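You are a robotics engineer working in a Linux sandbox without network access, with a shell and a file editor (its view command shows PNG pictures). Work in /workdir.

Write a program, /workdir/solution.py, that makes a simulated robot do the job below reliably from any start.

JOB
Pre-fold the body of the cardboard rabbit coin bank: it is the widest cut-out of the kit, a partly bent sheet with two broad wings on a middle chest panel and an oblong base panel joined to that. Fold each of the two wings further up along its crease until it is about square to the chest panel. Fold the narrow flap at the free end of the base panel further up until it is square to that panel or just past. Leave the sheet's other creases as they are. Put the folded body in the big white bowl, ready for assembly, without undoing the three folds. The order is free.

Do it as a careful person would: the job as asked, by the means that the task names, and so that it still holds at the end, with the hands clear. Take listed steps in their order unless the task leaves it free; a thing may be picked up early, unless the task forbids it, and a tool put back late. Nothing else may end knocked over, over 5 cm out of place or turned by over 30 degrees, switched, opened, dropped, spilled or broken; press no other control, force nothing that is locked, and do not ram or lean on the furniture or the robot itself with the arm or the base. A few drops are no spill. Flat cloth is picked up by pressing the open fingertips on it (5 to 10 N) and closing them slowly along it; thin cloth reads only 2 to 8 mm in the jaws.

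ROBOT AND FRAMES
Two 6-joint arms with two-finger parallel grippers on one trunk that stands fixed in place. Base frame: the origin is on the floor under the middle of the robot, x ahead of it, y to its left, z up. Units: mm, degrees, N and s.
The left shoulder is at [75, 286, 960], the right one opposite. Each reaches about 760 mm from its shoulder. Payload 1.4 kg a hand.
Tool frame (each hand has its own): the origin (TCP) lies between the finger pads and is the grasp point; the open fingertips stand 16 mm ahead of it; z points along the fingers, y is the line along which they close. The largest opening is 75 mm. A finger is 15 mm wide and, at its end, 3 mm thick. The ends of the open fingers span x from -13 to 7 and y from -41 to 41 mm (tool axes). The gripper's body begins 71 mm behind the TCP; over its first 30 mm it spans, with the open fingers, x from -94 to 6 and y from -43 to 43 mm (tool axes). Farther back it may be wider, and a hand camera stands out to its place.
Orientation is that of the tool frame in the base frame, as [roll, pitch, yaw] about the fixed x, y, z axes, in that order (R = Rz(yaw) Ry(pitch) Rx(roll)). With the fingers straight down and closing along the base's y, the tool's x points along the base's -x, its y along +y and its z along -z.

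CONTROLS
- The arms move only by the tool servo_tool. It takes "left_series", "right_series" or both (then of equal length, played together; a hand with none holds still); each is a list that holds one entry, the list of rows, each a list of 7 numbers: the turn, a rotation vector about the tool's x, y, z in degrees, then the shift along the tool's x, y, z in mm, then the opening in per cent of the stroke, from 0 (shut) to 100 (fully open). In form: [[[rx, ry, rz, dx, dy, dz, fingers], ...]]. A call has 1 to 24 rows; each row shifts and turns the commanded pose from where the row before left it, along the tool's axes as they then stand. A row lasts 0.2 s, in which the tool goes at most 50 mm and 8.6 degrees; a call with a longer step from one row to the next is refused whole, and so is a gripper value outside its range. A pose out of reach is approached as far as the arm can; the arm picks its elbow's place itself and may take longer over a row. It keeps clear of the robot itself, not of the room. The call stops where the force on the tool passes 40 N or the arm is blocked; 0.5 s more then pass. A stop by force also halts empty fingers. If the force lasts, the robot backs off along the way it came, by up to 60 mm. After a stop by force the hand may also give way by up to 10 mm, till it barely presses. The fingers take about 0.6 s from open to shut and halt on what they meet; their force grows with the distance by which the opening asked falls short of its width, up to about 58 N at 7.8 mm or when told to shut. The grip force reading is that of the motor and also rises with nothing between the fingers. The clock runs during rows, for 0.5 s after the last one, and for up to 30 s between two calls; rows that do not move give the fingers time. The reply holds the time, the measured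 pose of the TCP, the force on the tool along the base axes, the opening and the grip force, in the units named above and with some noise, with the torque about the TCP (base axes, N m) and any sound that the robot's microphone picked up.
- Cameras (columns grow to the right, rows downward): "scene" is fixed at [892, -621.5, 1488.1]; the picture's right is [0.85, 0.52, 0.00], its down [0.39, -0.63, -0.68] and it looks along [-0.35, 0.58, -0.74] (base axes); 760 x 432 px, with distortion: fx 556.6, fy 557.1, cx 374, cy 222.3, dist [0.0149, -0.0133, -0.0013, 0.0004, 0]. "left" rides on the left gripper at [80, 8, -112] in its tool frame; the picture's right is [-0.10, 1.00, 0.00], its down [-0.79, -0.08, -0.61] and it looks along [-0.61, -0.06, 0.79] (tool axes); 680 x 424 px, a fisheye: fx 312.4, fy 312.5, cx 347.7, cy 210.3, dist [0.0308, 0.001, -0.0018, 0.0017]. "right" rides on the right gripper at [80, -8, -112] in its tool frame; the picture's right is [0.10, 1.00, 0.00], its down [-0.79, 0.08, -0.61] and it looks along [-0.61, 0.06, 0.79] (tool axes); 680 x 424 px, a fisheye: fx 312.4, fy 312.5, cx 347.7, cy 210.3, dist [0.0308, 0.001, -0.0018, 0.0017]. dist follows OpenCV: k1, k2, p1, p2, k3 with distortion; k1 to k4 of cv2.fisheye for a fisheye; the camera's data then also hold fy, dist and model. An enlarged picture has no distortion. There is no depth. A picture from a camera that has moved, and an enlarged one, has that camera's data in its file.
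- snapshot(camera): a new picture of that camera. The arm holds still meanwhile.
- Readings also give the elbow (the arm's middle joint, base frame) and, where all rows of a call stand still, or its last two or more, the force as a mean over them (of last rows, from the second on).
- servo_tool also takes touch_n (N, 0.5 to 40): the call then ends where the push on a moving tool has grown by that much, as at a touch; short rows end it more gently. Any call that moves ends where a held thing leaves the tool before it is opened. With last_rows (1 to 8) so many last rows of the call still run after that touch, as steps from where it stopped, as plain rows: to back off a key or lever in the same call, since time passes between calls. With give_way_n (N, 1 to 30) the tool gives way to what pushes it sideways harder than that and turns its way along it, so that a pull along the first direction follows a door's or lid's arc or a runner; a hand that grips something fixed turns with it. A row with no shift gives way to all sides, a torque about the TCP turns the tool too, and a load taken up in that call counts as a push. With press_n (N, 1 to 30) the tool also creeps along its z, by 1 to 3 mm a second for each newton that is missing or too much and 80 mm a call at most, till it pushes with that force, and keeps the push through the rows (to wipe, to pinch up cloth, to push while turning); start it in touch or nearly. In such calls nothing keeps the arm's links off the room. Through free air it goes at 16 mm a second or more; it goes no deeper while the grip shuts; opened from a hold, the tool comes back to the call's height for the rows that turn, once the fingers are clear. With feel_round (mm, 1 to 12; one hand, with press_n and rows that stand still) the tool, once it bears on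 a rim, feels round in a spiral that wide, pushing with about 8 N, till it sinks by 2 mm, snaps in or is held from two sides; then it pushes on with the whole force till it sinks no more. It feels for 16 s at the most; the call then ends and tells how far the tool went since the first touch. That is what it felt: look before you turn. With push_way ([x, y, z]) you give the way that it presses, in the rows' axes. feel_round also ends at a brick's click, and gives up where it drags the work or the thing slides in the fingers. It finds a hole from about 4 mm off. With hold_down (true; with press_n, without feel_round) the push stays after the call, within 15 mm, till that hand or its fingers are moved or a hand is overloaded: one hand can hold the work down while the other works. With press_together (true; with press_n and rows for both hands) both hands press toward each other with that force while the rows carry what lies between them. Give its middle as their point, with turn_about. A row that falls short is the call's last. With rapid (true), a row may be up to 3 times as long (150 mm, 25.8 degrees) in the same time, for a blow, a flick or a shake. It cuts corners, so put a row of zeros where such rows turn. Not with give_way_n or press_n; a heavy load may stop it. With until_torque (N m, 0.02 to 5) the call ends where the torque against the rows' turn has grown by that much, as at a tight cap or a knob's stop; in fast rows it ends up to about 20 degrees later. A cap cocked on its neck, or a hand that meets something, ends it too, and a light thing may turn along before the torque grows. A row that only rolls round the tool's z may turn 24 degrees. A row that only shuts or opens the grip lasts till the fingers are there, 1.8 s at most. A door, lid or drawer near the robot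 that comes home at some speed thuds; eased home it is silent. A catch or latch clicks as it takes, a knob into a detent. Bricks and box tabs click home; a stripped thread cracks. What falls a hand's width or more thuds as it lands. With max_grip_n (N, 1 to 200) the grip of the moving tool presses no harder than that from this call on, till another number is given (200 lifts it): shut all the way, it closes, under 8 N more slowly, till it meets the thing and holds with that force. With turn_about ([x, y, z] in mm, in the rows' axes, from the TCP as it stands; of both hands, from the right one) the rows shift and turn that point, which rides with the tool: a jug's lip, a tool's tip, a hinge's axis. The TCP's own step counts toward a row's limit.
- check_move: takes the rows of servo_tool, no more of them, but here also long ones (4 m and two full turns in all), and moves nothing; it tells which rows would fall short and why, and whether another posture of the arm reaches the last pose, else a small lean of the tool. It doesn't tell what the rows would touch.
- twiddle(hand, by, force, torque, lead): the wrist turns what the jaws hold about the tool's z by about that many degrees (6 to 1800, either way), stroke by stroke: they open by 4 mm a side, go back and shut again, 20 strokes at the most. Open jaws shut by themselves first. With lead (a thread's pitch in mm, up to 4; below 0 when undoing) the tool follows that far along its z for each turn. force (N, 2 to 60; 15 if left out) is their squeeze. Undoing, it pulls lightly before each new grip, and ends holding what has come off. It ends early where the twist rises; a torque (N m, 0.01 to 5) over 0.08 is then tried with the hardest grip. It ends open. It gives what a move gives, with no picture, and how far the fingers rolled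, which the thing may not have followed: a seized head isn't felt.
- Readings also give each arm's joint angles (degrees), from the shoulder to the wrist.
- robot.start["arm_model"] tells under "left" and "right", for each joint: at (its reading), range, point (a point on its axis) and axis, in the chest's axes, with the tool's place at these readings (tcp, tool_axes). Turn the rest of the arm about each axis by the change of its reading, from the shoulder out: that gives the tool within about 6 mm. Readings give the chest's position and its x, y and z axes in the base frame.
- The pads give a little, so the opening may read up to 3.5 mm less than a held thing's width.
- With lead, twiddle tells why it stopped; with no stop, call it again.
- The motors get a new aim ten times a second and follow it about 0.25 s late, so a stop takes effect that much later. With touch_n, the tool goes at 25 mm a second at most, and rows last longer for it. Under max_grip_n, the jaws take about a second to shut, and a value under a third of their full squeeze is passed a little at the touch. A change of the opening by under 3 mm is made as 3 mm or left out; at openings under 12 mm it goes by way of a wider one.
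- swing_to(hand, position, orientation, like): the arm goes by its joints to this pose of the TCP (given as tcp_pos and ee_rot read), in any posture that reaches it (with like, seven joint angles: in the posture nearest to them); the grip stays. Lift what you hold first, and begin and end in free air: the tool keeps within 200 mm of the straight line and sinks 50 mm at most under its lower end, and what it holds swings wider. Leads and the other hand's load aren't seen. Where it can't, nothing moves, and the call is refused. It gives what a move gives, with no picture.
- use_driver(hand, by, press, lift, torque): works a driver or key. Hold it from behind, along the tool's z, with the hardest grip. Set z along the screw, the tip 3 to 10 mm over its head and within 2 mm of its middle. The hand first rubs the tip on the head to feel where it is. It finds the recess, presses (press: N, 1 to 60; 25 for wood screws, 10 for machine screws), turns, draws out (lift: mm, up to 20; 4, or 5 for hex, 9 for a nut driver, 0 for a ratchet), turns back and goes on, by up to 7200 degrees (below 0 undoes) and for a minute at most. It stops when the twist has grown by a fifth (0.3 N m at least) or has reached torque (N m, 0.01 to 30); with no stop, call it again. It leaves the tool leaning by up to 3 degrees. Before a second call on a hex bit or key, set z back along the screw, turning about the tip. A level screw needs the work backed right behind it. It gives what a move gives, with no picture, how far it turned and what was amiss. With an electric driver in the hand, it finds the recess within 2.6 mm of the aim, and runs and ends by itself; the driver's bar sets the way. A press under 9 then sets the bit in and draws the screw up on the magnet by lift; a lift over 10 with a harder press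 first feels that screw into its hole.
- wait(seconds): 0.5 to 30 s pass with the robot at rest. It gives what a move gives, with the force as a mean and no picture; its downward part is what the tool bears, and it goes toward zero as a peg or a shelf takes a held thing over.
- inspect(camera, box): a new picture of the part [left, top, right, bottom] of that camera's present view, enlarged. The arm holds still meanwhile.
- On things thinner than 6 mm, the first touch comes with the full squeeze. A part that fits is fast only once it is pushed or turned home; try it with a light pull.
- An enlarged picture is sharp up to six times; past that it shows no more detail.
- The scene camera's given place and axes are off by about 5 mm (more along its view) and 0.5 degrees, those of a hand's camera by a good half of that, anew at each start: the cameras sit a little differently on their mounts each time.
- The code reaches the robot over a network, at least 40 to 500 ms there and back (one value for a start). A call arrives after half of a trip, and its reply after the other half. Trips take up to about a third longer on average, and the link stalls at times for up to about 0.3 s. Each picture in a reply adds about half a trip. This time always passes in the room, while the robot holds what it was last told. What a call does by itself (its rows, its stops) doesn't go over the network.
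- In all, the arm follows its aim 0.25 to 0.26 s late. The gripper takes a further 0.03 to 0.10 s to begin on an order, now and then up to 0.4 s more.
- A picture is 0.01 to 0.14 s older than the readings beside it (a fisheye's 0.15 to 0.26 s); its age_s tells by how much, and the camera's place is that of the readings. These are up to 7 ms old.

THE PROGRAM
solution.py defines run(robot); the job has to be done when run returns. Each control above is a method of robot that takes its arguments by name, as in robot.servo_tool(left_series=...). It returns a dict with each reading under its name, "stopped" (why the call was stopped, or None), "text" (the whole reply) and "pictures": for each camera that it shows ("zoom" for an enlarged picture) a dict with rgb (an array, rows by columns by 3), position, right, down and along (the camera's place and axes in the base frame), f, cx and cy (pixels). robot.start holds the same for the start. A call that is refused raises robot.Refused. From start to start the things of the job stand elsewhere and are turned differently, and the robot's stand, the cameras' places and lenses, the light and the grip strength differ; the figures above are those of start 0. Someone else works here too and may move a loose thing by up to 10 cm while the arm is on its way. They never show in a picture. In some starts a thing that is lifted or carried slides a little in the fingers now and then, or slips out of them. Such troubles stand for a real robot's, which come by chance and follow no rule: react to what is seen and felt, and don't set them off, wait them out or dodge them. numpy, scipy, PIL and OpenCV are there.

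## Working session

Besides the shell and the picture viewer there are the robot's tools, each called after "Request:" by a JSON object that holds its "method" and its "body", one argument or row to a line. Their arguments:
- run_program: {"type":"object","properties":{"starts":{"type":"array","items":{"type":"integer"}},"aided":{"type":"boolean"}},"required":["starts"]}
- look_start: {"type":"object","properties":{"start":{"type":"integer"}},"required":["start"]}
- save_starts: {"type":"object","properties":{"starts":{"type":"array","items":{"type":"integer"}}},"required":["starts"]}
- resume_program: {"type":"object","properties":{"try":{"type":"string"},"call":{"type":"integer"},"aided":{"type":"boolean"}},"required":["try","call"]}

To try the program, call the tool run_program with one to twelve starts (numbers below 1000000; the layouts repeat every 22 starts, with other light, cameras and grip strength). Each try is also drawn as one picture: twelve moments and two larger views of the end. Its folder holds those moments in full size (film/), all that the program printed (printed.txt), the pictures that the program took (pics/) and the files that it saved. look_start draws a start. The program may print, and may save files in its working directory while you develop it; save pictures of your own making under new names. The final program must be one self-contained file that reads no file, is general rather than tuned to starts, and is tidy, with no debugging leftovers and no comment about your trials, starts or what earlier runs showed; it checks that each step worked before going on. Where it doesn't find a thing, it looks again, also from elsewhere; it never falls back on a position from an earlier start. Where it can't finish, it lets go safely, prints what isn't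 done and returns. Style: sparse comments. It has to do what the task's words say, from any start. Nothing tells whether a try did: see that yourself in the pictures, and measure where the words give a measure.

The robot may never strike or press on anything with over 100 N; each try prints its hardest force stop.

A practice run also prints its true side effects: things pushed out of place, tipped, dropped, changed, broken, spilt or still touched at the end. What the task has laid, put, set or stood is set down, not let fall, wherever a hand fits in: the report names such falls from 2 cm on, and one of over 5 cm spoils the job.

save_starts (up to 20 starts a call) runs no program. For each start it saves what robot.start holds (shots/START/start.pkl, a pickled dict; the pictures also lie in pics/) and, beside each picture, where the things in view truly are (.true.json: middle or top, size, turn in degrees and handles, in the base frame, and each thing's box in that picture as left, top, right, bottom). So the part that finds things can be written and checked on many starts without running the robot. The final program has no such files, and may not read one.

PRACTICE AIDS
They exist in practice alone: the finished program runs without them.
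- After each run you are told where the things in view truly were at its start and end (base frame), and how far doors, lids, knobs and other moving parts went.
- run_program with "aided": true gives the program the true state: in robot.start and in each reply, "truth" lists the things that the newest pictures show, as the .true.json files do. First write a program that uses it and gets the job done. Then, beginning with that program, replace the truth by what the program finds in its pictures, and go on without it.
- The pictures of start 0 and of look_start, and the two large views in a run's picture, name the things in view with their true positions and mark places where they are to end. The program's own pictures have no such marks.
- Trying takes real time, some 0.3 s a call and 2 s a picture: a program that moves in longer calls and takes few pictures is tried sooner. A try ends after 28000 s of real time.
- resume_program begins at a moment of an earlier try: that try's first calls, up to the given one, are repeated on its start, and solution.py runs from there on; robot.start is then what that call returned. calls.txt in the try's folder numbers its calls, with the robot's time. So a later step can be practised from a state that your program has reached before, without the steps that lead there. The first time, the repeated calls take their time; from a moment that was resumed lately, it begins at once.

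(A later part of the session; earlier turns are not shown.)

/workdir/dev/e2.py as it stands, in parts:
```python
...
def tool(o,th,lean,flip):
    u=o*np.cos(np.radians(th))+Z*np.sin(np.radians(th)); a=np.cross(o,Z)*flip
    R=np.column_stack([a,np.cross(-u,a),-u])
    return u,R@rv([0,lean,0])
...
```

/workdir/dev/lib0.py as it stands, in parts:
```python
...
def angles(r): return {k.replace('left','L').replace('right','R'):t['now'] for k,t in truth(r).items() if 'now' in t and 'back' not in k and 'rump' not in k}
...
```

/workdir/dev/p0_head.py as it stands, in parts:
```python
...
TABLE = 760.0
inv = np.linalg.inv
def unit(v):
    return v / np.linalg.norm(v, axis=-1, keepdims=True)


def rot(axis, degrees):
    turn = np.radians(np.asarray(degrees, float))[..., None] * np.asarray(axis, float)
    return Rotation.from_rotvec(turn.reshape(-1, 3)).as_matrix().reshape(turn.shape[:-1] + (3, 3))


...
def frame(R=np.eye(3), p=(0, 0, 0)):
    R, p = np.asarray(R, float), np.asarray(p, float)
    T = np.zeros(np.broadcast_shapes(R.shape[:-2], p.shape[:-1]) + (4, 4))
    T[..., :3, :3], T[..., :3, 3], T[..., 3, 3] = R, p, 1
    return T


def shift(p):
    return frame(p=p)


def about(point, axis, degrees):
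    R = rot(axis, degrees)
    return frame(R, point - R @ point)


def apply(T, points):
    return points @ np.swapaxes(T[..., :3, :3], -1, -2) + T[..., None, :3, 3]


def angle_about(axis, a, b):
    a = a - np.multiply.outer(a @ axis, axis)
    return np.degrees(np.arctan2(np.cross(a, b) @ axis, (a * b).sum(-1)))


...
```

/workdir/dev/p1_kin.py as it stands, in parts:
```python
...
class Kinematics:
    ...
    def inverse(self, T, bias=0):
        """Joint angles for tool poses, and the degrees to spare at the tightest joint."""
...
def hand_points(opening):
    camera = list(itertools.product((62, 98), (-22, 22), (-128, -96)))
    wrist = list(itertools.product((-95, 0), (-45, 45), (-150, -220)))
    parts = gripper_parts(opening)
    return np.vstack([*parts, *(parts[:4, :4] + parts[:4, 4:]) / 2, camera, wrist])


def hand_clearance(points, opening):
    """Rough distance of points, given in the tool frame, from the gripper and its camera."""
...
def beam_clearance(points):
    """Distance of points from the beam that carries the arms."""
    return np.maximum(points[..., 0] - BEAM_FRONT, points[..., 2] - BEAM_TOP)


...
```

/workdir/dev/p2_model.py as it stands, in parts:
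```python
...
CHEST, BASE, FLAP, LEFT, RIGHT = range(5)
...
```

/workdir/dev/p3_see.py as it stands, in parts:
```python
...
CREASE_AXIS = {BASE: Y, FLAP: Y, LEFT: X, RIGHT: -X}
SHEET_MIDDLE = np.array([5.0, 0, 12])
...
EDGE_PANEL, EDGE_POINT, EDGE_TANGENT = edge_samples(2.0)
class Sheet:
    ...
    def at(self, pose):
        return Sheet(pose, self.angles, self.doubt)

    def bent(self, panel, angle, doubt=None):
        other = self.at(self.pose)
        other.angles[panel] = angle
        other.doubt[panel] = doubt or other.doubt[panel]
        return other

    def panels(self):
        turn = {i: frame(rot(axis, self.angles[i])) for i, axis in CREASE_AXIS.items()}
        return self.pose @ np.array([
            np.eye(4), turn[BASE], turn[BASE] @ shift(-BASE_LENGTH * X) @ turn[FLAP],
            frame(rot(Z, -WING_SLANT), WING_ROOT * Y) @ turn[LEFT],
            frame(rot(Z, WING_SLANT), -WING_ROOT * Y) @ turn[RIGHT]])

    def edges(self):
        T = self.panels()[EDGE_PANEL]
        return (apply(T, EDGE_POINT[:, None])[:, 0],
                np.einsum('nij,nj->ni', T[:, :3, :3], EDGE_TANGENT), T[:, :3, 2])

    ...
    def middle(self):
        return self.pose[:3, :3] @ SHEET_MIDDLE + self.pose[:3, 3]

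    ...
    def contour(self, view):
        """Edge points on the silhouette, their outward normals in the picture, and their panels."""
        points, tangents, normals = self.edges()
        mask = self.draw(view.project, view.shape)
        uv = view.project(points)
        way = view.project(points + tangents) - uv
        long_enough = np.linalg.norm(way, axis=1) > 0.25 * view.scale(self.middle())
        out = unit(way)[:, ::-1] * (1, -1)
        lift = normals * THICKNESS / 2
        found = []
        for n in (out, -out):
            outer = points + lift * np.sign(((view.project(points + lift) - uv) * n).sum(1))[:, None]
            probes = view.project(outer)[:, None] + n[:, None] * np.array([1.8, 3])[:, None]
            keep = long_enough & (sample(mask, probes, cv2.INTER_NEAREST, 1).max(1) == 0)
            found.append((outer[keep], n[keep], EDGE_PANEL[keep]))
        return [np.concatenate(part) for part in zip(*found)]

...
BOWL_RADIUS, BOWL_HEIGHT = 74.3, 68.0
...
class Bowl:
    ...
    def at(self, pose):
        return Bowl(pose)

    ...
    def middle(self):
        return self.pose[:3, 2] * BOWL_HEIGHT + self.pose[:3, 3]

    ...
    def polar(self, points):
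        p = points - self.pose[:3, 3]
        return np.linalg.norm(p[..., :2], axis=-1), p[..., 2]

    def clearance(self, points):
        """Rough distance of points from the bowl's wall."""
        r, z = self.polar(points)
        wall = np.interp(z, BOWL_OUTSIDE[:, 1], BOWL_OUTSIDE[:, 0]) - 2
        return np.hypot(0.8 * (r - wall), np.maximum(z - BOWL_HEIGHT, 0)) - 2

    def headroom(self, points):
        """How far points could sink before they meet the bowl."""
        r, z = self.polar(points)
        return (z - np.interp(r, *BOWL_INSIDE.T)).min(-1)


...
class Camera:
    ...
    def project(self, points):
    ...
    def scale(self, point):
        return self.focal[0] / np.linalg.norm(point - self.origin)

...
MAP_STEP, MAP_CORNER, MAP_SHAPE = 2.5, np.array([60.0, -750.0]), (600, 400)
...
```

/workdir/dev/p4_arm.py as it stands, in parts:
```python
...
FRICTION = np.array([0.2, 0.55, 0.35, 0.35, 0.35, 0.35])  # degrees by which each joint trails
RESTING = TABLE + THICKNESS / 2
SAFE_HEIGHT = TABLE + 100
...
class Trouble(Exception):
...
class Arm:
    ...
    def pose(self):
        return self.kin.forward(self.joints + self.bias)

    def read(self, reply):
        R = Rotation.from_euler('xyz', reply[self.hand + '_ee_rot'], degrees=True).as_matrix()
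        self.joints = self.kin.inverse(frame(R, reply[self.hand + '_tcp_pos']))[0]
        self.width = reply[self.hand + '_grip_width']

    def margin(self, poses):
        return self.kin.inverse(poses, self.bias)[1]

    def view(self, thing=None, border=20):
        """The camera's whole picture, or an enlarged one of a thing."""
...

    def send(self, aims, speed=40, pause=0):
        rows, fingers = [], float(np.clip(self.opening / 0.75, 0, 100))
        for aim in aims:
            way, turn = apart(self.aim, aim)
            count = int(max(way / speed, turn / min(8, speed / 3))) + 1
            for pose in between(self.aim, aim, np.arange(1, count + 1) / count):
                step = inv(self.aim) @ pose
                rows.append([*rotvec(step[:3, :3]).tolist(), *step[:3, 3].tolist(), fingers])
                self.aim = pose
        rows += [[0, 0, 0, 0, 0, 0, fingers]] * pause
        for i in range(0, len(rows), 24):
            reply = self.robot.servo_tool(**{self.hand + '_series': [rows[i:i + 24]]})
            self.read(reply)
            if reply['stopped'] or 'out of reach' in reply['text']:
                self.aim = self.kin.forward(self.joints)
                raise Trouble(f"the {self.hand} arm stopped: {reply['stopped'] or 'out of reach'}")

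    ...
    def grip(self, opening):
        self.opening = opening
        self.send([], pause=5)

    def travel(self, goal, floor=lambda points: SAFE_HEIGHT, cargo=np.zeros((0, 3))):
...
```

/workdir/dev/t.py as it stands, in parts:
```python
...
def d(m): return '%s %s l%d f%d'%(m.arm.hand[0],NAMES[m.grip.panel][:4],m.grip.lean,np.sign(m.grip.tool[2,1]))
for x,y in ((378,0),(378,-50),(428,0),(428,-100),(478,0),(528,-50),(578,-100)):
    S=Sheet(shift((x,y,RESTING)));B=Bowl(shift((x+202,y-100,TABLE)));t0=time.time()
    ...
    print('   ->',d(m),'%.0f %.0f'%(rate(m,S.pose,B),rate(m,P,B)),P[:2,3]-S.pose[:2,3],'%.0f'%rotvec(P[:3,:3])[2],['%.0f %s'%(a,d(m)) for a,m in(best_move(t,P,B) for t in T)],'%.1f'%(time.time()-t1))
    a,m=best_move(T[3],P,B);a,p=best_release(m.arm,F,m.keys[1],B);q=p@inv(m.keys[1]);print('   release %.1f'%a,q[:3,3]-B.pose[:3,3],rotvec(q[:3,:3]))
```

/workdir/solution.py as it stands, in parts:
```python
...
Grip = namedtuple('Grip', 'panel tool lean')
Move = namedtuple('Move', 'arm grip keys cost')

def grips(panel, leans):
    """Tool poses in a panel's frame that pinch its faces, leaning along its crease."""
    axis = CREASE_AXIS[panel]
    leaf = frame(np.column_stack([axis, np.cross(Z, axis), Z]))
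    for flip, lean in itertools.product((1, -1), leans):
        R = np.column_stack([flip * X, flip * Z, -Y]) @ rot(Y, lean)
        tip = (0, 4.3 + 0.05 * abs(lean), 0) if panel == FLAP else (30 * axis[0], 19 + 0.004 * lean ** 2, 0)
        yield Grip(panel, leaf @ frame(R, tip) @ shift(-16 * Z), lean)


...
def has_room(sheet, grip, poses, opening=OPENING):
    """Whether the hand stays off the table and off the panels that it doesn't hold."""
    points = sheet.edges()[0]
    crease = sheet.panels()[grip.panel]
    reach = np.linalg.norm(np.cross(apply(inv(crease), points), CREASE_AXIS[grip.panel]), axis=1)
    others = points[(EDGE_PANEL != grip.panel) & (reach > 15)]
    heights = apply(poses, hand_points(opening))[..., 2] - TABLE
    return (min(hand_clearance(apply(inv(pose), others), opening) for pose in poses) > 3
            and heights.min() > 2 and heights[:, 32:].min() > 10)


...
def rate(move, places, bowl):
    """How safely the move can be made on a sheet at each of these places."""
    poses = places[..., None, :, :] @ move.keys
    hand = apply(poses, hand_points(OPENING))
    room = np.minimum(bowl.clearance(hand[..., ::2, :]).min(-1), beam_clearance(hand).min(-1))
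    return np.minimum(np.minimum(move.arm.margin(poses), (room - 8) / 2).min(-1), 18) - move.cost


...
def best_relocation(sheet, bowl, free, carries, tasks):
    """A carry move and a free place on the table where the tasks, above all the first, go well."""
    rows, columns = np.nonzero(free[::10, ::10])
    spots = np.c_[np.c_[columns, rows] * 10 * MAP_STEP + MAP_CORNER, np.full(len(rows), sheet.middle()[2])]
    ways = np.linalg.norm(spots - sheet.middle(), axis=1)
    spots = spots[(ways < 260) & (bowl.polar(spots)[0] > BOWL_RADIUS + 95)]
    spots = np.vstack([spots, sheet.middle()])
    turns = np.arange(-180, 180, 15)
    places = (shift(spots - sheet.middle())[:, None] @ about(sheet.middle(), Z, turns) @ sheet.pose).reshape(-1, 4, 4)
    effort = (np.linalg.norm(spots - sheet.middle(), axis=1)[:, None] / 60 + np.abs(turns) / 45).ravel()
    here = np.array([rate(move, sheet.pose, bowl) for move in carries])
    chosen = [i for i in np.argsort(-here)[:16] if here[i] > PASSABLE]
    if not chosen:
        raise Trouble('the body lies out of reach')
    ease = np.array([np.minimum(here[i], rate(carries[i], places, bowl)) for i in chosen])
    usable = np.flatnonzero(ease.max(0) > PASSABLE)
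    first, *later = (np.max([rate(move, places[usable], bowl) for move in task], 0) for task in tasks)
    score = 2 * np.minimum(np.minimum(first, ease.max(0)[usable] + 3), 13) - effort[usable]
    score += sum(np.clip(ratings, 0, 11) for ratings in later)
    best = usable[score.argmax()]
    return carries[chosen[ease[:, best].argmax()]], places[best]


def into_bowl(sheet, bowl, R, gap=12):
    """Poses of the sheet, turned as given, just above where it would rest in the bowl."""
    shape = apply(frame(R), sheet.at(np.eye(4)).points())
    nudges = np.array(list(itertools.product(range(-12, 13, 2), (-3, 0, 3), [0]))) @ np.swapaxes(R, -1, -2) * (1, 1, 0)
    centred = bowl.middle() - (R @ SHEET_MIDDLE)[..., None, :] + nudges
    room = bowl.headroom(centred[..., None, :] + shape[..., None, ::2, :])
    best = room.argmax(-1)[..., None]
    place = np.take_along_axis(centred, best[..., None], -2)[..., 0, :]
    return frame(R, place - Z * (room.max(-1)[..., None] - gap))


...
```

View /workdir/pics/a.png

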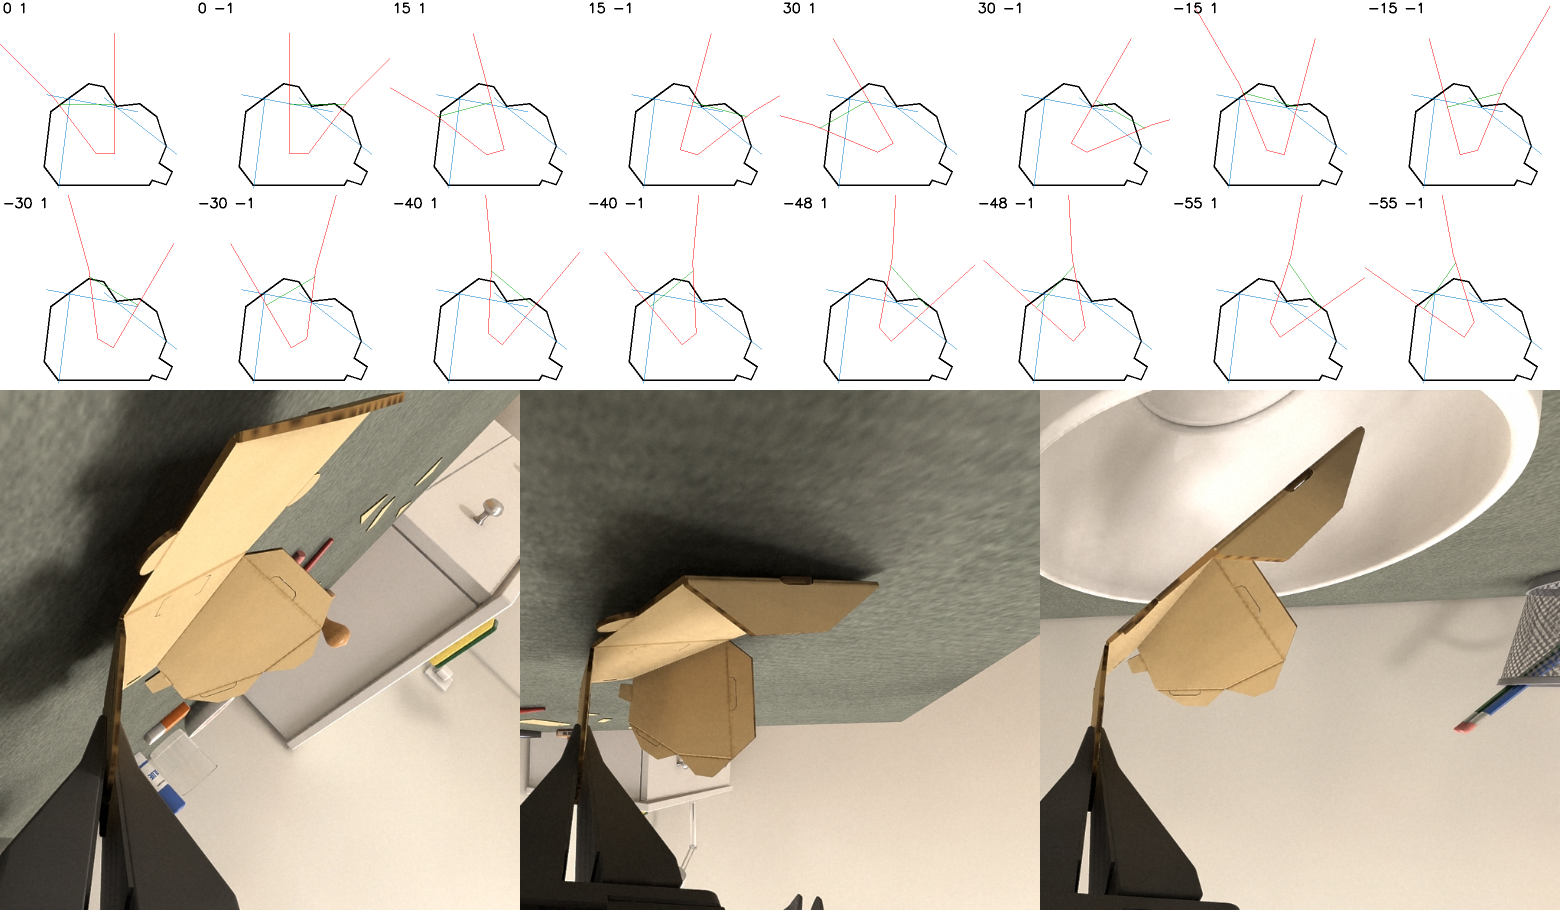

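```bash
cd /workdir/dev; mkdir -p bak; cp p[0-9]_*.py bak/; python3 - <<'EOF'
def sub(f,a,b,n=1):
    s=open(f).read(); assert s.count(a)>=1,(f,a); open(f,'w').write(s.replace(a,b) if n==0 else s.replace(a,b,n))
sub('p3_see.py','''    def bent(self''','''    def placed(self, panel, pose):
        return self.at(pose @ inv(self.panels()[panel]) @ self.pose)

    def bent(self''')
sub('p3_see.py','''        uv = view.project(points)
        hull = cv2.convexHull(uv.astype(np.float32), returnPoints=False)[:, 0]
        way = uv[np.roll(hull, -1)] - uv[np.roll(hull, 1)]
        return points[hull], unit(way)[:, ::-1] * (1, -1), np.zeros(len(hull))
''','''        hull = cv2.convexHull(view.project(points).astype(np.float32), returnPoints=False)[:, 0]
        loop = points[np.r_[hull, hull[0]]]
        run = np.r_[0, np.linalg.norm(np.diff(view.project(loop), axis=0), axis=1).cumsum()]
        steps = np.arange(0, run[-1], 2 * view.scale(self.middle()))
        points = np.column_stack([np.interp(steps, run, coordinate) for coordinate in loop.T])
        uv = view.project(points)
        way = np.roll(uv, -1, 0) - np.roll(uv, 1, 0)
        return points, unit(way)[:, ::-1] * (1, -1), np.zeros(len(points))
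''')
sub('p4_arm.py','''    def send(self, aims, speed=40, pause=0):''','''    def send(self, aims, speed=40, pause=0, **options):''')
sub('p4_arm.py',"[rows[i:i + 24]]})","[rows[i:i + 24]]}, **options)")
sub('p4_arm.py','''        self.send([], pause=5)
''','''        self.send([], pause=7, max_grip_n=GRIP_FORCE)
''')
sub('p4_arm.py','''RESTING = TABLE''','''GRIP_FORCE = 7  # low enough for the fingers to close slowly
RESTING = TABLE''')
EOF
cat > p5_plan.py <<'EOF'


# ---------------------------------------------------------------- planning

TARGET = {FLAP: 97.0, LEFT: 90.5, RIGHT: 90.5}
FRESH, KEPT = (-3, 6), (-9, 11)  # how far off its target a new fold, and a settled one, may be
MOST_OVERBEND = 20
OPENING, SHUT = 20.0, 0.5
LEAST_PINCH = {FLAP: 62, LEFT: 0, RIGHT: 0}  # a steeper hand keeps the outer finger off the table
CREASE_RISE = {FLAP: -2.0, LEFT: 1.5, RIGHT: 1.5}
BACKED, VIEWING = shift((0, 0, -55)), shift((20, 0, -90))
GOOD, PASSABLE = 7, 2.5  # ratings, in degrees to spare at the tightest joint
Grip = namedtuple('Grip', 'panel tool lean flip')
Move = namedtuple('Move', 'arm grip keys cost')


def within(sheet, panel, band):
    return band[0] <= sheet.angles[panel] - TARGET[panel] <= band[1]


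def level(pose, height):
    """The pose with its z upright, at this height."""
    return frame(rot(Z, angle_about(Z, X, pose[:3, 0] * (1, 1, 0))), np.r_[pose[:2, 3], height])


def grips(panel, leans):
    """Tool poses in a panel's frame that pinch its faces, leaning along its crease."""
    axis = CREASE_AXIS[panel]
    leaf = frame(np.column_stack([axis, np.cross(Z, axis), Z]))
    for flip, lean in itertools.product((1, -1), leans):
        R = np.column_stack([flip * X, flip * Z, -Y]) @ rot(Y, lean)
        if panel == FLAP:
            tip = (0, 4.3 + 0.05 * abs(lean), 0)
        else:  # the pads are centred on the wing, clear of the small flaps along its edges
            tip = (32 * axis[0] + R[0] @ (5, 0, 17), 19 + 0.0015 * lean ** 2, 0)
        yield Grip(panel, leaf @ frame(R, tip) @ shift(-16 * Z), lean, flip)


def tool_pose(sheet, grip, angle=None):
    if angle is None:
        angle = max(sheet.angles[grip.panel], LEAST_PINCH[grip.panel])
    return sheet.bent(grip.panel, angle).panels()[grip.panel] @ grip.tool


def has_room(sheet, grip, poses, opening=OPENING):
    """Whether the hand stays off the table and off the panels that it doesn't hold."""
    points = sheet.edges()[0]
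    crease = sheet.panels()[grip.panel]
    reach = np.linalg.norm(np.cross(apply(inv(crease), points), CREASE_AXIS[grip.panel]), axis=1)
    others = points[(EDGE_PANEL != grip.panel) & (reach > 15)]
    heights = apply(poses, hand_points(opening))[..., 2] - TABLE
    return (min(hand_clearance(apply(inv(pose), others), opening) for pose in poses) > 3
            and heights.min() > 2 and heights[:, 32:].min() > 10)


def fold_moves(arms, sheet, panel):
    moves, sheet = [], sheet.at(shift(RESTING * Z))
    for grip in grips(panel, (0, 8, -8, 15, -15) if panel == FLAP else (0, 15, -15, 30, -30)):
        pinch, square, end = (tool_pose(sheet, grip, angle) for angle in
                              (None, TARGET[panel], TARGET[panel] + MOST_OVERBEND))
        keys = np.array([pinch @ BACKED, pinch, square, end @ BACKED, end @ VIEWING, end])
        if has_room(sheet, grip, keys[:-1]) and has_room(sheet, grip, keys[-1:], 0):
            cost = abs(grip.lean) * (0.25 if panel == FLAP else 0.1)
            moves += [Move(arm, grip, inv(sheet.pose) @ keys, cost) for arm in arms]
    return moves


def carry_moves(arms, sheet):
    moves, lying = [], sheet.at(shift(RESTING * Z))
    for panel in (LEFT, RIGHT):
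        for grip in grips(panel, (0, 15, -15, 30, -30, -40, -48, -55)):
            keys = tool_pose(sheet.at(np.eye(4)), grip) @ np.array([BACKED, np.eye(4), VIEWING])
            if all(has_room(s, grip, s.pose @ keys) for s in (sheet, lying)):
                moves += [Move(arm, grip, keys, 0.05 * abs(grip.lean)) for arm in arms]
    return moves


def rate(move, places, bowl):
    """How safely the move can be made on a sheet at each of these places."""
    poses = places[..., None, :, :] @ move.keys
    hand = apply(poses, hand_points(OPENING))
    room = np.minimum(bowl.clearance(hand[..., ::2, :]).min(-1), beam_clearance(hand).min(-1))
    return np.minimum(np.minimum(move.arm.margin(poses), (room - 8) / 2).min(-1), 18) - move.cost


def best_move(moves, place, bowl):
    return max(((rate(move, place, bowl), move) for move in moves), key=lambda m: m[0], default=(-99, None))


def overview(arm, point, distance=135):
    """A tool pose from which the hand's camera looks steeply down on a point."""
    azimuth, lean, roll = np.array(list(itertools.product(
        range(0, 360, 20), range(0, 61, 10), range(0, 360, 30)))).T
    R = rot(Z, azimuth) @ rot(Y, 180 - lean) @ rot(Z, roll)
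    poses = frame(R, point) @ shift(-distance * Z)
    joints, margins = arm.kin.inverse(poses, arm.bias)
    slant = np.degrees(np.arccos(unit((poses @ arm.mount)[:, :3, 3] - point)[:, 2]))
    room = beam_clearance(apply(poses, hand_points(OPENING))).min(-1)
    effort = np.abs(joints - arm.joints).sum(1)
    return poses[np.argmax(np.minimum(np.minimum(margins, room - 15), 8) - 0.1 * slant - 0.015 * effort)]


def best_relocation(sheet, bowl, free, carries, tasks):
    """A carry move and a free place on the table where the tasks, above all the first, go well."""
    rows, columns = np.nonzero(free[::10, ::10])
    spots = np.c_[np.c_[columns, rows] * 10 * MAP_STEP + MAP_CORNER, np.zeros(len(rows))]
    spots = np.vstack([spots, sheet.middle() * (1, 1, 0)])
    ways = np.linalg.norm((spots - sheet.middle())[:, :2], axis=1)
    near = (ways < 300) & (bowl.polar(spots)[0] > BOWL_RADIUS + 95)
    turns = np.arange(-180, 180, 15)
    headings = rot(Z, turns) @ level(sheet.pose, 0)[:3, :3]
    places = frame(headings, spots[near, None] + RESTING * Z) @ shift(-SHEET_MIDDLE * X)
    places, effort = places.reshape(-1, 4, 4), (ways[near, None] / 60 + np.abs(turns) / 45).ravel()
    here = np.array([rate(move, sheet.pose, bowl) for move in carries])
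    chosen = [i for i in np.argsort(-here)[:16] if here[i] > PASSABLE]
    ease = np.array([np.minimum(here[i], rate(carries[i], places, bowl)) for i in chosen])
    if not ease.size or ease.max() <= PASSABLE:
        raise Trouble('the body lies out of reach')
    usable = np.flatnonzero(ease.max(0) > PASSABLE)
    first, *later = (np.max([rate(move, places[usable], bowl) for move in task], 0) for task in tasks)
    score = 2 * np.minimum(np.minimum(first, ease.max(0)[usable] + 3), 13) - effort[usable]
    score += sum(np.clip(ratings, 0, 11) for ratings in later)
    best = usable[score.argmax()]
    return carries[chosen[ease[:, best].argmax()]], places[best]


def into_bowl(sheet, bowl, R, gap=9):
    """Poses of the sheet, turned as given, just above where it would rest in the bowl."""
    shape = apply(frame(R), sheet.at(np.eye(4)).points())
    nudges = np.array(list(itertools.product(range(-12, 13, 2), (-3, 0, 3), [0])))
    centred = bowl.middle() - (R @ SHEET_MIDDLE)[..., None, :] + nudges @ np.swapaxes(R, -1, -2) * (1, 1, 0)
    room = bowl.headroom(centred[..., None, :] + shape[..., None, ::2, :])
    best = room.argmax(-1)[..., None]
    place = np.take_along_axis(centred, best[..., None], -2)[..., 0, :]
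    return frame(R, place - Z * (room.max(-1)[..., None] - gap))


def best_release(arm, sheet, tool, bowl):
    """Rating and pose of the sheet for letting it go in the bowl; `tool` is in the sheet's frame."""
    tips = np.array([0, 10, -10, 20, -20])
    places = into_bowl(sheet, bowl, rot(tool[:3, 1], tips))
    places = about(bowl.middle(), Z, np.arange(0, 360, 10))[:, None] @ places
    keys = np.array([places @ tool, shift(55 * Z) @ places @ tool])
    hand = apply(keys[0], hand_points(OPENING))
    room = np.minimum(bowl.clearance(hand), beam_clearance(hand) - 10).min(-1)
    ratings = np.minimum(np.minimum(arm.margin(keys).min(0), room), 14) - 0.25 * np.abs(tips)
    best = np.unravel_index(ratings.argmax(), ratings.shape)
    return ratings[best], places[best]


def delivery_moves(arms, sheet, bowl):
    moves = carry_moves(arms, sheet.at(shift(RESTING * Z)))
    ratings = np.array([best_release(move.arm, sheet, move.keys[1], bowl)[0] for move in moves])
    best = ratings.max(initial=-99)
    return [move._replace(cost=0.5 * move.cost + 0.7 * (best - rating))
            for move, rating in zip(moves, ratings) if rating >= max(min(GOOD, best - 1.5), -2)]
EOF
python3 - <<'EOF'
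s=open('/workdir/dev/t.py').read()
s=s.replace("q=p@inv(m.keys[1])","q=p").replace("for x,y in ((378,0),(378,-50),(428,0),(428,-100),(478,0),(528,-50),(578,-100)):","for x,y in ((378,0),(428,-100),(478,0),(528,-50),(578,-100)):")
s+="    for a in A:\n        o=overview(a,S.middle());print('   over',a.hand,a.margin(o).round(),np.degrees(np.arccos(unit((o@a.mount)[:3,3]-S.middle())[2])).round(),end='')\n    print()\n"
open('/workdir/dev/t.py','w').write(s)
EOF
python3 t.py
```

```text
378 0 [20, 16, 14, 31] ['-18 r end  l15 f1', '15 l left l-15 f-1', '0 r righ l-30 f1', '15 r righ l-30 f1'] 0.2
   -> l left l-30 f-1 16 16 [ 27.7 -22.5] -30 ['12 r end  l-15 f-1', '15 l left l-30 f-1', '15 r righ l-30 f1', '15 r righ l-30 f1'] 1.1
   release 11.3 [ 0.9  0.8 46.6] [ 3.8 -9.2  9.3]
   over left 21.0 3.0   over right 21.0 3.0
428 -100 [20, 16, 14, 14] ['-22 r end  l15 f1', '-1 l left l-30 f-1', '0 r righ l-30 f1', '17 r left l-40 f-1'] 0.2
   -> l left l-30 f-1 16 16 [-22.3  52.5] -30 ['14 r end  l-15 f-1', '15 l left l-30 f-1', '15 r righ l-30 f1', '16 r righ l-30 f1'] 0.9
   release 11.3 [ 1.2  0.  46.6] [  0.4 -10.1 -30.6]
   over left 11.0 11.0   over right 11.0 3.0
478 0 [20, 16, 14, 8] ['-66 l end  l15 f-1', '14 l left l-30 f-1', '0 r righ l-30 f1', '15 r righ l-48 f1'] 0.2
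   -> l left l-15 f-1 16 17 [-72.3  47.5] 30 ['14 l end  l-15 f1', '15 l left l-30 f-1', '12 r righ l-30 f1', '15 r righ l-48 f1'] 0.9
   release 11.5 [ 1.2  0.2 46.6] [  1.3  -9.9 -20.6]
   over left 13.0 3.0   over right 13.0 3.0
528 -50 [20, 16, 14, 4] ['-97 r end  l15 f1', '-23 l left l-30 f-1', '0 r righ l-30 f1', '16 r righ l-48 f1'] 0.2
   -> l left l-40 f-1 16 16 [-122.3  -47.5] -30 ['11 r end  l-15 f-1', '11 l left l-30 f-1', '15 r righ l-15 f1', '13 r left l-48 f-1'] 0.8
   release 8.4 [ 7.5  2.6 46.3] [  2.7 -20.5  50.9]
   over left 11.0 20.0   over right 11.0 11.0
578 -100 [20, 16, 14, 2] ['-134 r end  l15 f1', '-82 l left l-30 f-1', '0 r righ l-30 f1', '-269 r left l-48 f1'] 0.2
   -> r righ l-40 f1 8 10 [-120.5   54.3] -60 ['13 r end  l-15 f-1', '-120 l left l15 f1', '11 l righ l-30 f1', '6 r left l-48 f1'] 0.9
   release 0.3 [16.6 -1.5 49. ] [  29.1   -6.4 -168.9]
   over left 8.0 27.0   over right 15.0 11.0
```

```bash
cd /workdir/dev; sed -i 's/19 + 0.0015 \* lean \*\* 2/19 + 0.0035 * lean ** 2/; s/tips = np.array(\[0, 10, -10, 20, -20\])/tips = np.array([0, 10, -10, 20, -20, 30, -30])/; s/(0, 15, -15, 30, -30, -40, -48, -55)/(0, 15, -15, 30, -30, -40, -48, -55, -60)/' p5_plan.py; python3 t.py | grep -v over
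```

```text
378 0 [20, 16, 14, 39] ['-18 r end  l15 f1', '15 l left l-15 f-1', '0 r righ l-30 f1', '16 r left l-30 f-1'] 0.4
   -> l left l-30 f-1 16 16 [ 27.7 -22.5] -30 ['12 r end  l-15 f-1', '15 l left l-30 f-1', '15 r righ l-30 f1', '16 r righ l-30 f1'] 1.2
   release 11.5 [ 1.   0.6 46.6] [ 3.  -9.5 -0.7]
428 -100 [20, 16, 14, 18] ['-22 r end  l15 f1', '-1 l left l-30 f-1', '0 r righ l-30 f1', '17 r left l-40 f-1'] 0.5
   -> l left l-30 f-1 16 16 [-22.3  52.5] -30 ['14 r end  l-15 f-1', '15 l left l-30 f-1', '15 r righ l-30 f1', '16 r righ l-30 f1'] 1.2
   release 11.5 [ 1.1 -0.4 46.6] [ -1.3 -10.2 -50.6]
478 0 [20, 16, 14, 12] ['-66 l end  l15 f-1', '14 l left l-30 f-1', '0 r righ l-30 f1', '15 r righ l-48 f1'] 0.3
   -> l left l-15 f-1 16 17 [-72.3  47.5] 30 ['14 l end  l-15 f1', '15 l left l-30 f-1', '12 r righ l-30 f1', '15 r righ l-48 f1'] 0.9
   release 11.5 [ 1.2  0.2 46.6] [  1.3  -9.9 -20.6]
528 -50 [20, 16, 14, 8] ['-97 r end  l15 f1', '-23 l left l-30 f-1', '0 r righ l-30 f1', '15 r left l-55 f-1'] 0.3
   -> l left l-40 f-1 16 16 [-122.3  -47.5] -30 ['11 r end  l-15 f-1', '10 l left l-30 f-1', '15 r righ l-15 f1', '11 r left l-48 f-1'] 0.9
   release 8.6 [ 7.5  2.6 46.3] [  2.7 -20.5  50.9]
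578 -100 [20, 16, 14, 3] ['-134 r end  l15 f1', '-83 l left l-30 f-1', '0 r righ l-30 f1', '16 r left l-55 f-1'] 0.5
   -> r righ l-40 f1 8 11 [-120.5   54.3] -60 ['13 r end  l-15 f-1', '-120 l left l15 f1', '10 l righ l-30 f1', '4 r left l-55 f1'] 1.3
   release 6.0 [10.8  1.2 48.7] [  14.5   -3.2 -170.1]
```

```bash
cd /workdir/dev; ls -la . bak; cat mk.sh; cat p0_head.py p1_kin.py p2_model.py
```

```text
.:
total 184
drwxr-xr-x 3 agent agent  4096 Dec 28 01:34 .
drwxr-xr-x 7 agent agent  4096 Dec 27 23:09 ..
-rw-r--r-- 1 agent agent   690 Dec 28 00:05 b1.py
-rw-r--r-- 1 agent agent   710 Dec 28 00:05 b2.py
-rw-r--r-- 1 agent agent   495 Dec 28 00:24 b3.py
drwxr-xr-x 2 agent agent  4096 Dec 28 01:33 bak
-rw-r--r-- 1 agent agent  1271 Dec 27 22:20 bp.py
-rw-r--r-- 1 agent agent  3892 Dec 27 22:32 bundle.py
-rw-r--r-- 1 agent agent   976 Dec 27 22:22 col.py
-rw-r--r-- 1 agent agent   714 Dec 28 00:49 com.py
-rw-r--r-- 1 agent agent  2151 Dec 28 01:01 dbg.py
-rw-r--r-- 1 agent agent  1260 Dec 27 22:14 e1.py
-rw-r--r-- 1 agent agent  1575 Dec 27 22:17 e2.py
-rw-r--r-- 1 agent agent  1448 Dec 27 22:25 e3.py
-rw-r--r-- 1 agent agent   729 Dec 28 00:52 e4.py
-rw-r--r-- 1 agent agent  1442 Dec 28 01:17 e5.py
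-rw-r--r-- 1 agent agent  1702 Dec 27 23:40 env.py
-rw-r--r-- 1 agent agent  1604 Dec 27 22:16 feas.py
-rw-r--r-- 1 agent agent  1987 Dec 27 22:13 kin.py
-rw-r--r-- 1 agent agent  2497 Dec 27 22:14 lib0.py
-rwxr-xr-x 1 agent agent   313 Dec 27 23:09 mk.sh
-rw-r--r-- 1 agent agent   697 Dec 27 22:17 mont.py
-rw-r--r-- 1 agent agent  1478 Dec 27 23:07 p0_head.py
-rw-r--r-- 1 agent agent  4978 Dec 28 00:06 p1_kin.py
-rw-r--r-- 1 agent agent   838 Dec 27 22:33 p2_model.py
-rw-r--r-- 1 agent agent 16887 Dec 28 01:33 p3_see.py
-rw-r--r-- 1 agent agent  7972 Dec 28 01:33 p4_arm.py
-rw-r--r-- 1 agent agent  8103 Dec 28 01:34 p5_plan.py
-rw-r--r-- 1 agent agent 12583 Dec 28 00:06 p6_job.py
-rw-r--r-- 1 agent agent   194 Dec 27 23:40 show.py
-rw-r--r-- 1 agent agent  1413 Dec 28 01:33 t.py
-rw-r--r-- 1 agent agent  1718 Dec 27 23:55 t2.py
-rw-r--r-- 1 agent agent   708 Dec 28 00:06 t3.py
-rwxr-xr-x 1 agent agent   252 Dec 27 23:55 tr.sh
-rw-r--r-- 1 agent agent  3288 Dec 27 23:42 trace.py
-rw-r--r-- 1 agent agent  1048 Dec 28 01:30 w1.py

bak:
total 76
drwxr-xr-x 2 agent agent  4096 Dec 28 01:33 .
drwxr-xr-x 3 agent agent  4096 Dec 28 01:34 ..
-rw-r--r-- 1 agent agent  1478 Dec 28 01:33 p0_head.py
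-rw-r--r-- 1 agent agent  4978 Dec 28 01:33 p1_kin.py
-rw-r--r-- 1 agent agent   838 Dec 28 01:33 p2_model.py
-rw-r--r-- 1 agent agent 16473 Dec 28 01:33 p3_see.py
-rw-r--r-- 1 agent agent  7866 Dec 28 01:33 p4_arm.py
-rw-r--r-- 1 agent agent  6682 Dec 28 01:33 p5_plan.py
-rw-r--r-- 1 agent agent 12583 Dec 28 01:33 p6_job.py
#!/bin/bash
cd /workdir/dev
if [ "$1" = final ]; then cat p[0-9]_*.py > ../solution.py; else cat p[0-9]_*.py dbg.py trace.py > ../solution.py; [ "$1" = v ] && sed -i 's/^VERBOSE=False/VERBOSE=True/' ../solution.py; fi
python3 -c "import ast;ast.parse(open('/workdir/solution.py').read())" && wc -l ../solution.py
"""Pre-fold the cardboard rabbit body and put it in the big white bowl."""
import itertools
from collections import namedtuple

import cv2
import numpy as np
from scipy.ndimage import maximum_filter1d
from scipy.optimize import least_squares
from scipy.spatial.transform import Rotation

X, Y, Z = np.eye(3)
TABLE = 760.0
inv = np.linalg.inv


def unit(v):
    return v / np.linalg.norm(v, axis=-1, keepdims=True)


def rot(axis, degrees):
    turn = np.radians(np.asarray(degrees, float))[..., None] * np.asarray(axis, float)
    return Rotation.from_rotvec(turn.reshape(-1, 3)).as_matrix().reshape(turn.shape[:-1] + (3, 3))


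def rotvec(R):
    return np.degrees(Rotation.from_matrix(R).as_rotvec())


def frame(R=np.eye(3), p=(0, 0, 0)):
    R, p = np.asarray(R, float), np.asarray(p, float)
    T = np.zeros(np.broadcast_shapes(R.shape[:-2], p.shape[:-1]) + (4, 4))
    T[..., :3, :3], T[..., :3, 3], T[..., 3, 3] = R, p, 1
    return T


def shift(p):
    return frame(p=p)


def about(point, axis, degrees):
    R = rot(axis, degrees)
    return frame(R, point - R @ point)


def apply(T, points):
    return points @ np.swapaxes(T[..., :3, :3], -1, -2) + T[..., None, :3, 3]


def angle_about(axis, a, b):
    a = a - np.multiply.outer(a @ axis, axis)
    return np.degrees(np.arctan2(np.cross(a, b) @ axis, (a * b).sum(-1)))


def wrap(degrees):
    return (degrees + 180) % 360 - 180


def ramp(value, low, high):
    return np.clip((value - low) / (high - low), 0, 1)


# ---------------------------------------------------------------- kinematics

BEAM_FRONT, BEAM_TOP = 170, 870


class Kinematics:
    def __init__(self, start, hand):
        model = start['arm_model'][hand]
        chest = frame(np.array(start['chest axes']).T, start['chest position'])
        used = [i for i, a in enumerate(model['axis']) if np.linalg.norm(a) > 0.5]
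        self.at, self.range, points, axes = (
            np.array(model[key], float)[used] for key in ('at', 'range', 'point', 'axis'))
        self.points, self.axes = apply(chest, points), unit(axes @ chest[:3, :3].T)
        tool_axes = Rotation.from_matrix(np.array(model['tool_axes']).T).as_matrix()
        self.tool = chest @ frame(tool_axes, model['tcp'])
        p, a = self.points, self.axes
        self.wrist = p[5] + a[5] * ((p[4] - p[5]) @ a[5])

    def forward(self, q):
        T = np.eye(4)
        for i in range(6):
            T = T @ about(self.points[i], self.axes[i], q[..., i] - self.at[i])
        return T @ self.tool

    def inverse(self, T, bias=0):
        """Joint angles for tool poses, and the degrees to spare at the tightest joint."""
        p, a, n = self.points, self.axes, self.axes[1]
        M = T.reshape(-1, 4, 4) @ inv(self.tool)
        wrist = M[:, :3, :3] @ self.wrist + M[:, :3, 3]
        turn = angle_about(a[0], self.wrist - p[0], wrist - p[0])
        M = about(p[0], a[0], -turn) @ M
        R, wrist = M[:, :3, :3], M[:, :3, :3] @ self.wrist + M[:, :3, 3]
        way = R @ a[5]
        side = np.sign(np.cross(a[4], a[5]) @ n)
        swing = side * np.degrees(np.arcsin(np.clip(way @ n, -1, 1)) - np.arcsin(a[5] @ n))
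        pitch = angle_about(n, a[5], way)
        rest = np.swapaxes(rot(n, pitch) @ rot(a[4], swing), 1, 2) @ R
        roll = angle_about(a[5], a[4], rest @ a[4])
        flat = np.eye(3) - np.outer(n, n)
        upper, fore = flat @ (p[2] - p[1]), flat @ (p[3] - p[2])
        reach = (wrist + rot(n, pitch) @ (p[3] - self.wrist) - p[1]) @ flat
        l1, l2, bent = np.linalg.norm(upper), np.linalg.norm(fore), angle_about(n, upper, fore)
        cosine = ((reach ** 2).sum(1) - l1 ** 2 - l2 ** 2) / (2 * l1 * l2)
        bend = np.degrees(np.arccos(np.clip(cosine, -1, 1)))
        elbow = np.sign(bent) * np.maximum(bend, 15) - bent
        shoulder = angle_about(n, upper + rot(n, elbow) @ fore, reach)
        q = self.at + np.stack([turn, shoulder, elbow, pitch - shoulder - elbow, swing, roll], 1)
        middle = self.range.mean(1)
        q = middle + wrap(q - bias - middle)
        spare = np.minimum(q - self.range[:, 0], self.range[:, 1] - q)
        spare[:, 4] -= 10
        margin = np.minimum(spare.min(1), (bend - 20) / 2 - 100 * np.maximum(cosine - 1, 0))
        return q.reshape(T.shape[:-2] + (6,)), margin.reshape(T.shape[:-2])

    def within_range(self, q):
        return np.clip(q, self.range[:, 0] + 1.5, self.range[:, 1] - 1.5)


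def gripper_parts(opening):
    """Convex pieces of the gripper in the tool frame: four for the fingers, then the body."""
    sections = [(16, -5, 3.3), (-18, -31, 9.5), (-57, -70, 26)]
    parts = []
    for side in (1, -1):
        rings = [[(x, side * (opening / 2 + y), z) for x in (6, back) for y in (0, thick)]
                 for z, back, thick in sections]
        parts += [rings[0] + rings[1], rings[1] + rings[2]]
    half = max(50, opening / 2 + 26)
    parts.append(list(itertools.product((-94, 8), (-half, half), (-57, -90))))
    return np.array(parts, float)


def hand_points(opening):
    camera = list(itertools.product((62, 98), (-22, 22), (-128, -96)))
    wrist = list(itertools.product((-95, 0), (-45, 45), (-150, -220)))
    parts = gripper_parts(opening)
    return np.vstack([*parts, *(parts[:4, :4] + parts[:4, 4:]) / 2, camera, wrist])


def hand_clearance(points, opening):
    """Rough distance of points, given in the tool frame, from the gripper and its camera."""
    x, y, z = points.T
    depths = (-71, -57, -18, 16)
    back = np.interp(z, depths, (-94, -70, -31, -5))
    half = opening / 2 + np.interp(z, depths, (38, 26, 9.5, 3.3))
    gripper = np.max([x - 6, back - x, np.abs(y) - half, z - 16], 0)
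    camera = np.max([x - 98, -x, np.abs(y) - 22, z + 90], 0)
    return np.minimum(gripper, camera).min()


def beam_clearance(points):
    """Distance of points from the beam that carries the arms."""
    return np.maximum(points[..., 0] - BEAM_FRONT, points[..., 2] - BEAM_TOP)


def fingertip_outline(opening):
    """Points and tangents on the fingers' edges that the hand camera sees against the background."""
    lines = [((5.5, 3.7, 13), (5.5, 8.4, -13), 26), ((5.5, 0.5, 16), (5.5, 2.8, 16), 6),
             ((4.5, 0, 15), (-4, 0, 15), 10), ((-6.6, 0, 13), (-24.3, 0, -10), 18)]
    points = np.vstack([np.linspace(*line) for line in lines]) + Y * opening / 2
    tangents = np.vstack([[unit(np.subtract(b, a))] * n for a, b, n in lines])
    return [np.vstack([p, p * (1, -1, 1)]) for p in (points, tangents)]


# ---------------------------------------------------------------- the sheet

# Sheet frame: origin in the middle of the crease between chest and base, x to the neck, z up.
CHEST, BASE, FLAP, LEFT, RIGHT = range(5)
NAMES = {FLAP: 'end flap', LEFT: 'left wing', RIGHT: 'right wing'}
THICKNESS = 1.7
BASE_LENGTH = 49.5
WING_ROOT, WING_SLANT = 33.1, 17.5
HALF_CHEST = [(0, 33.1), (54.3, 16.3), (56.1, 9.3), (57, 0)]
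HALF_BASE = [(0, 32.9), (-17.2, 33.4), (-17.9, 39), (-20.3, 42.2), (-23.6, 43), (-26.4, 41.5),
             (-28.5, 38.4), (-29.4, 33.8), (-49.5, 34.1)]
HALF_FLAP = [(0, 34), (-0.9, 33.7), (-11.7, 13.8)]
WING = [(1.9, 0), (-6.7, 11.1), (-2.7, 44.4), (9.1, 53.3), (20.3, 61.4), (29.4, 59.6), (37.4, 47.8),
        (51.1, 49.4), (61.4, 41.5), (67.2, 23.7), (62.9, 13.4), (71, 8.1), (67.3, 0.4), (58.9, 2.9),
        (57, 0)]
```

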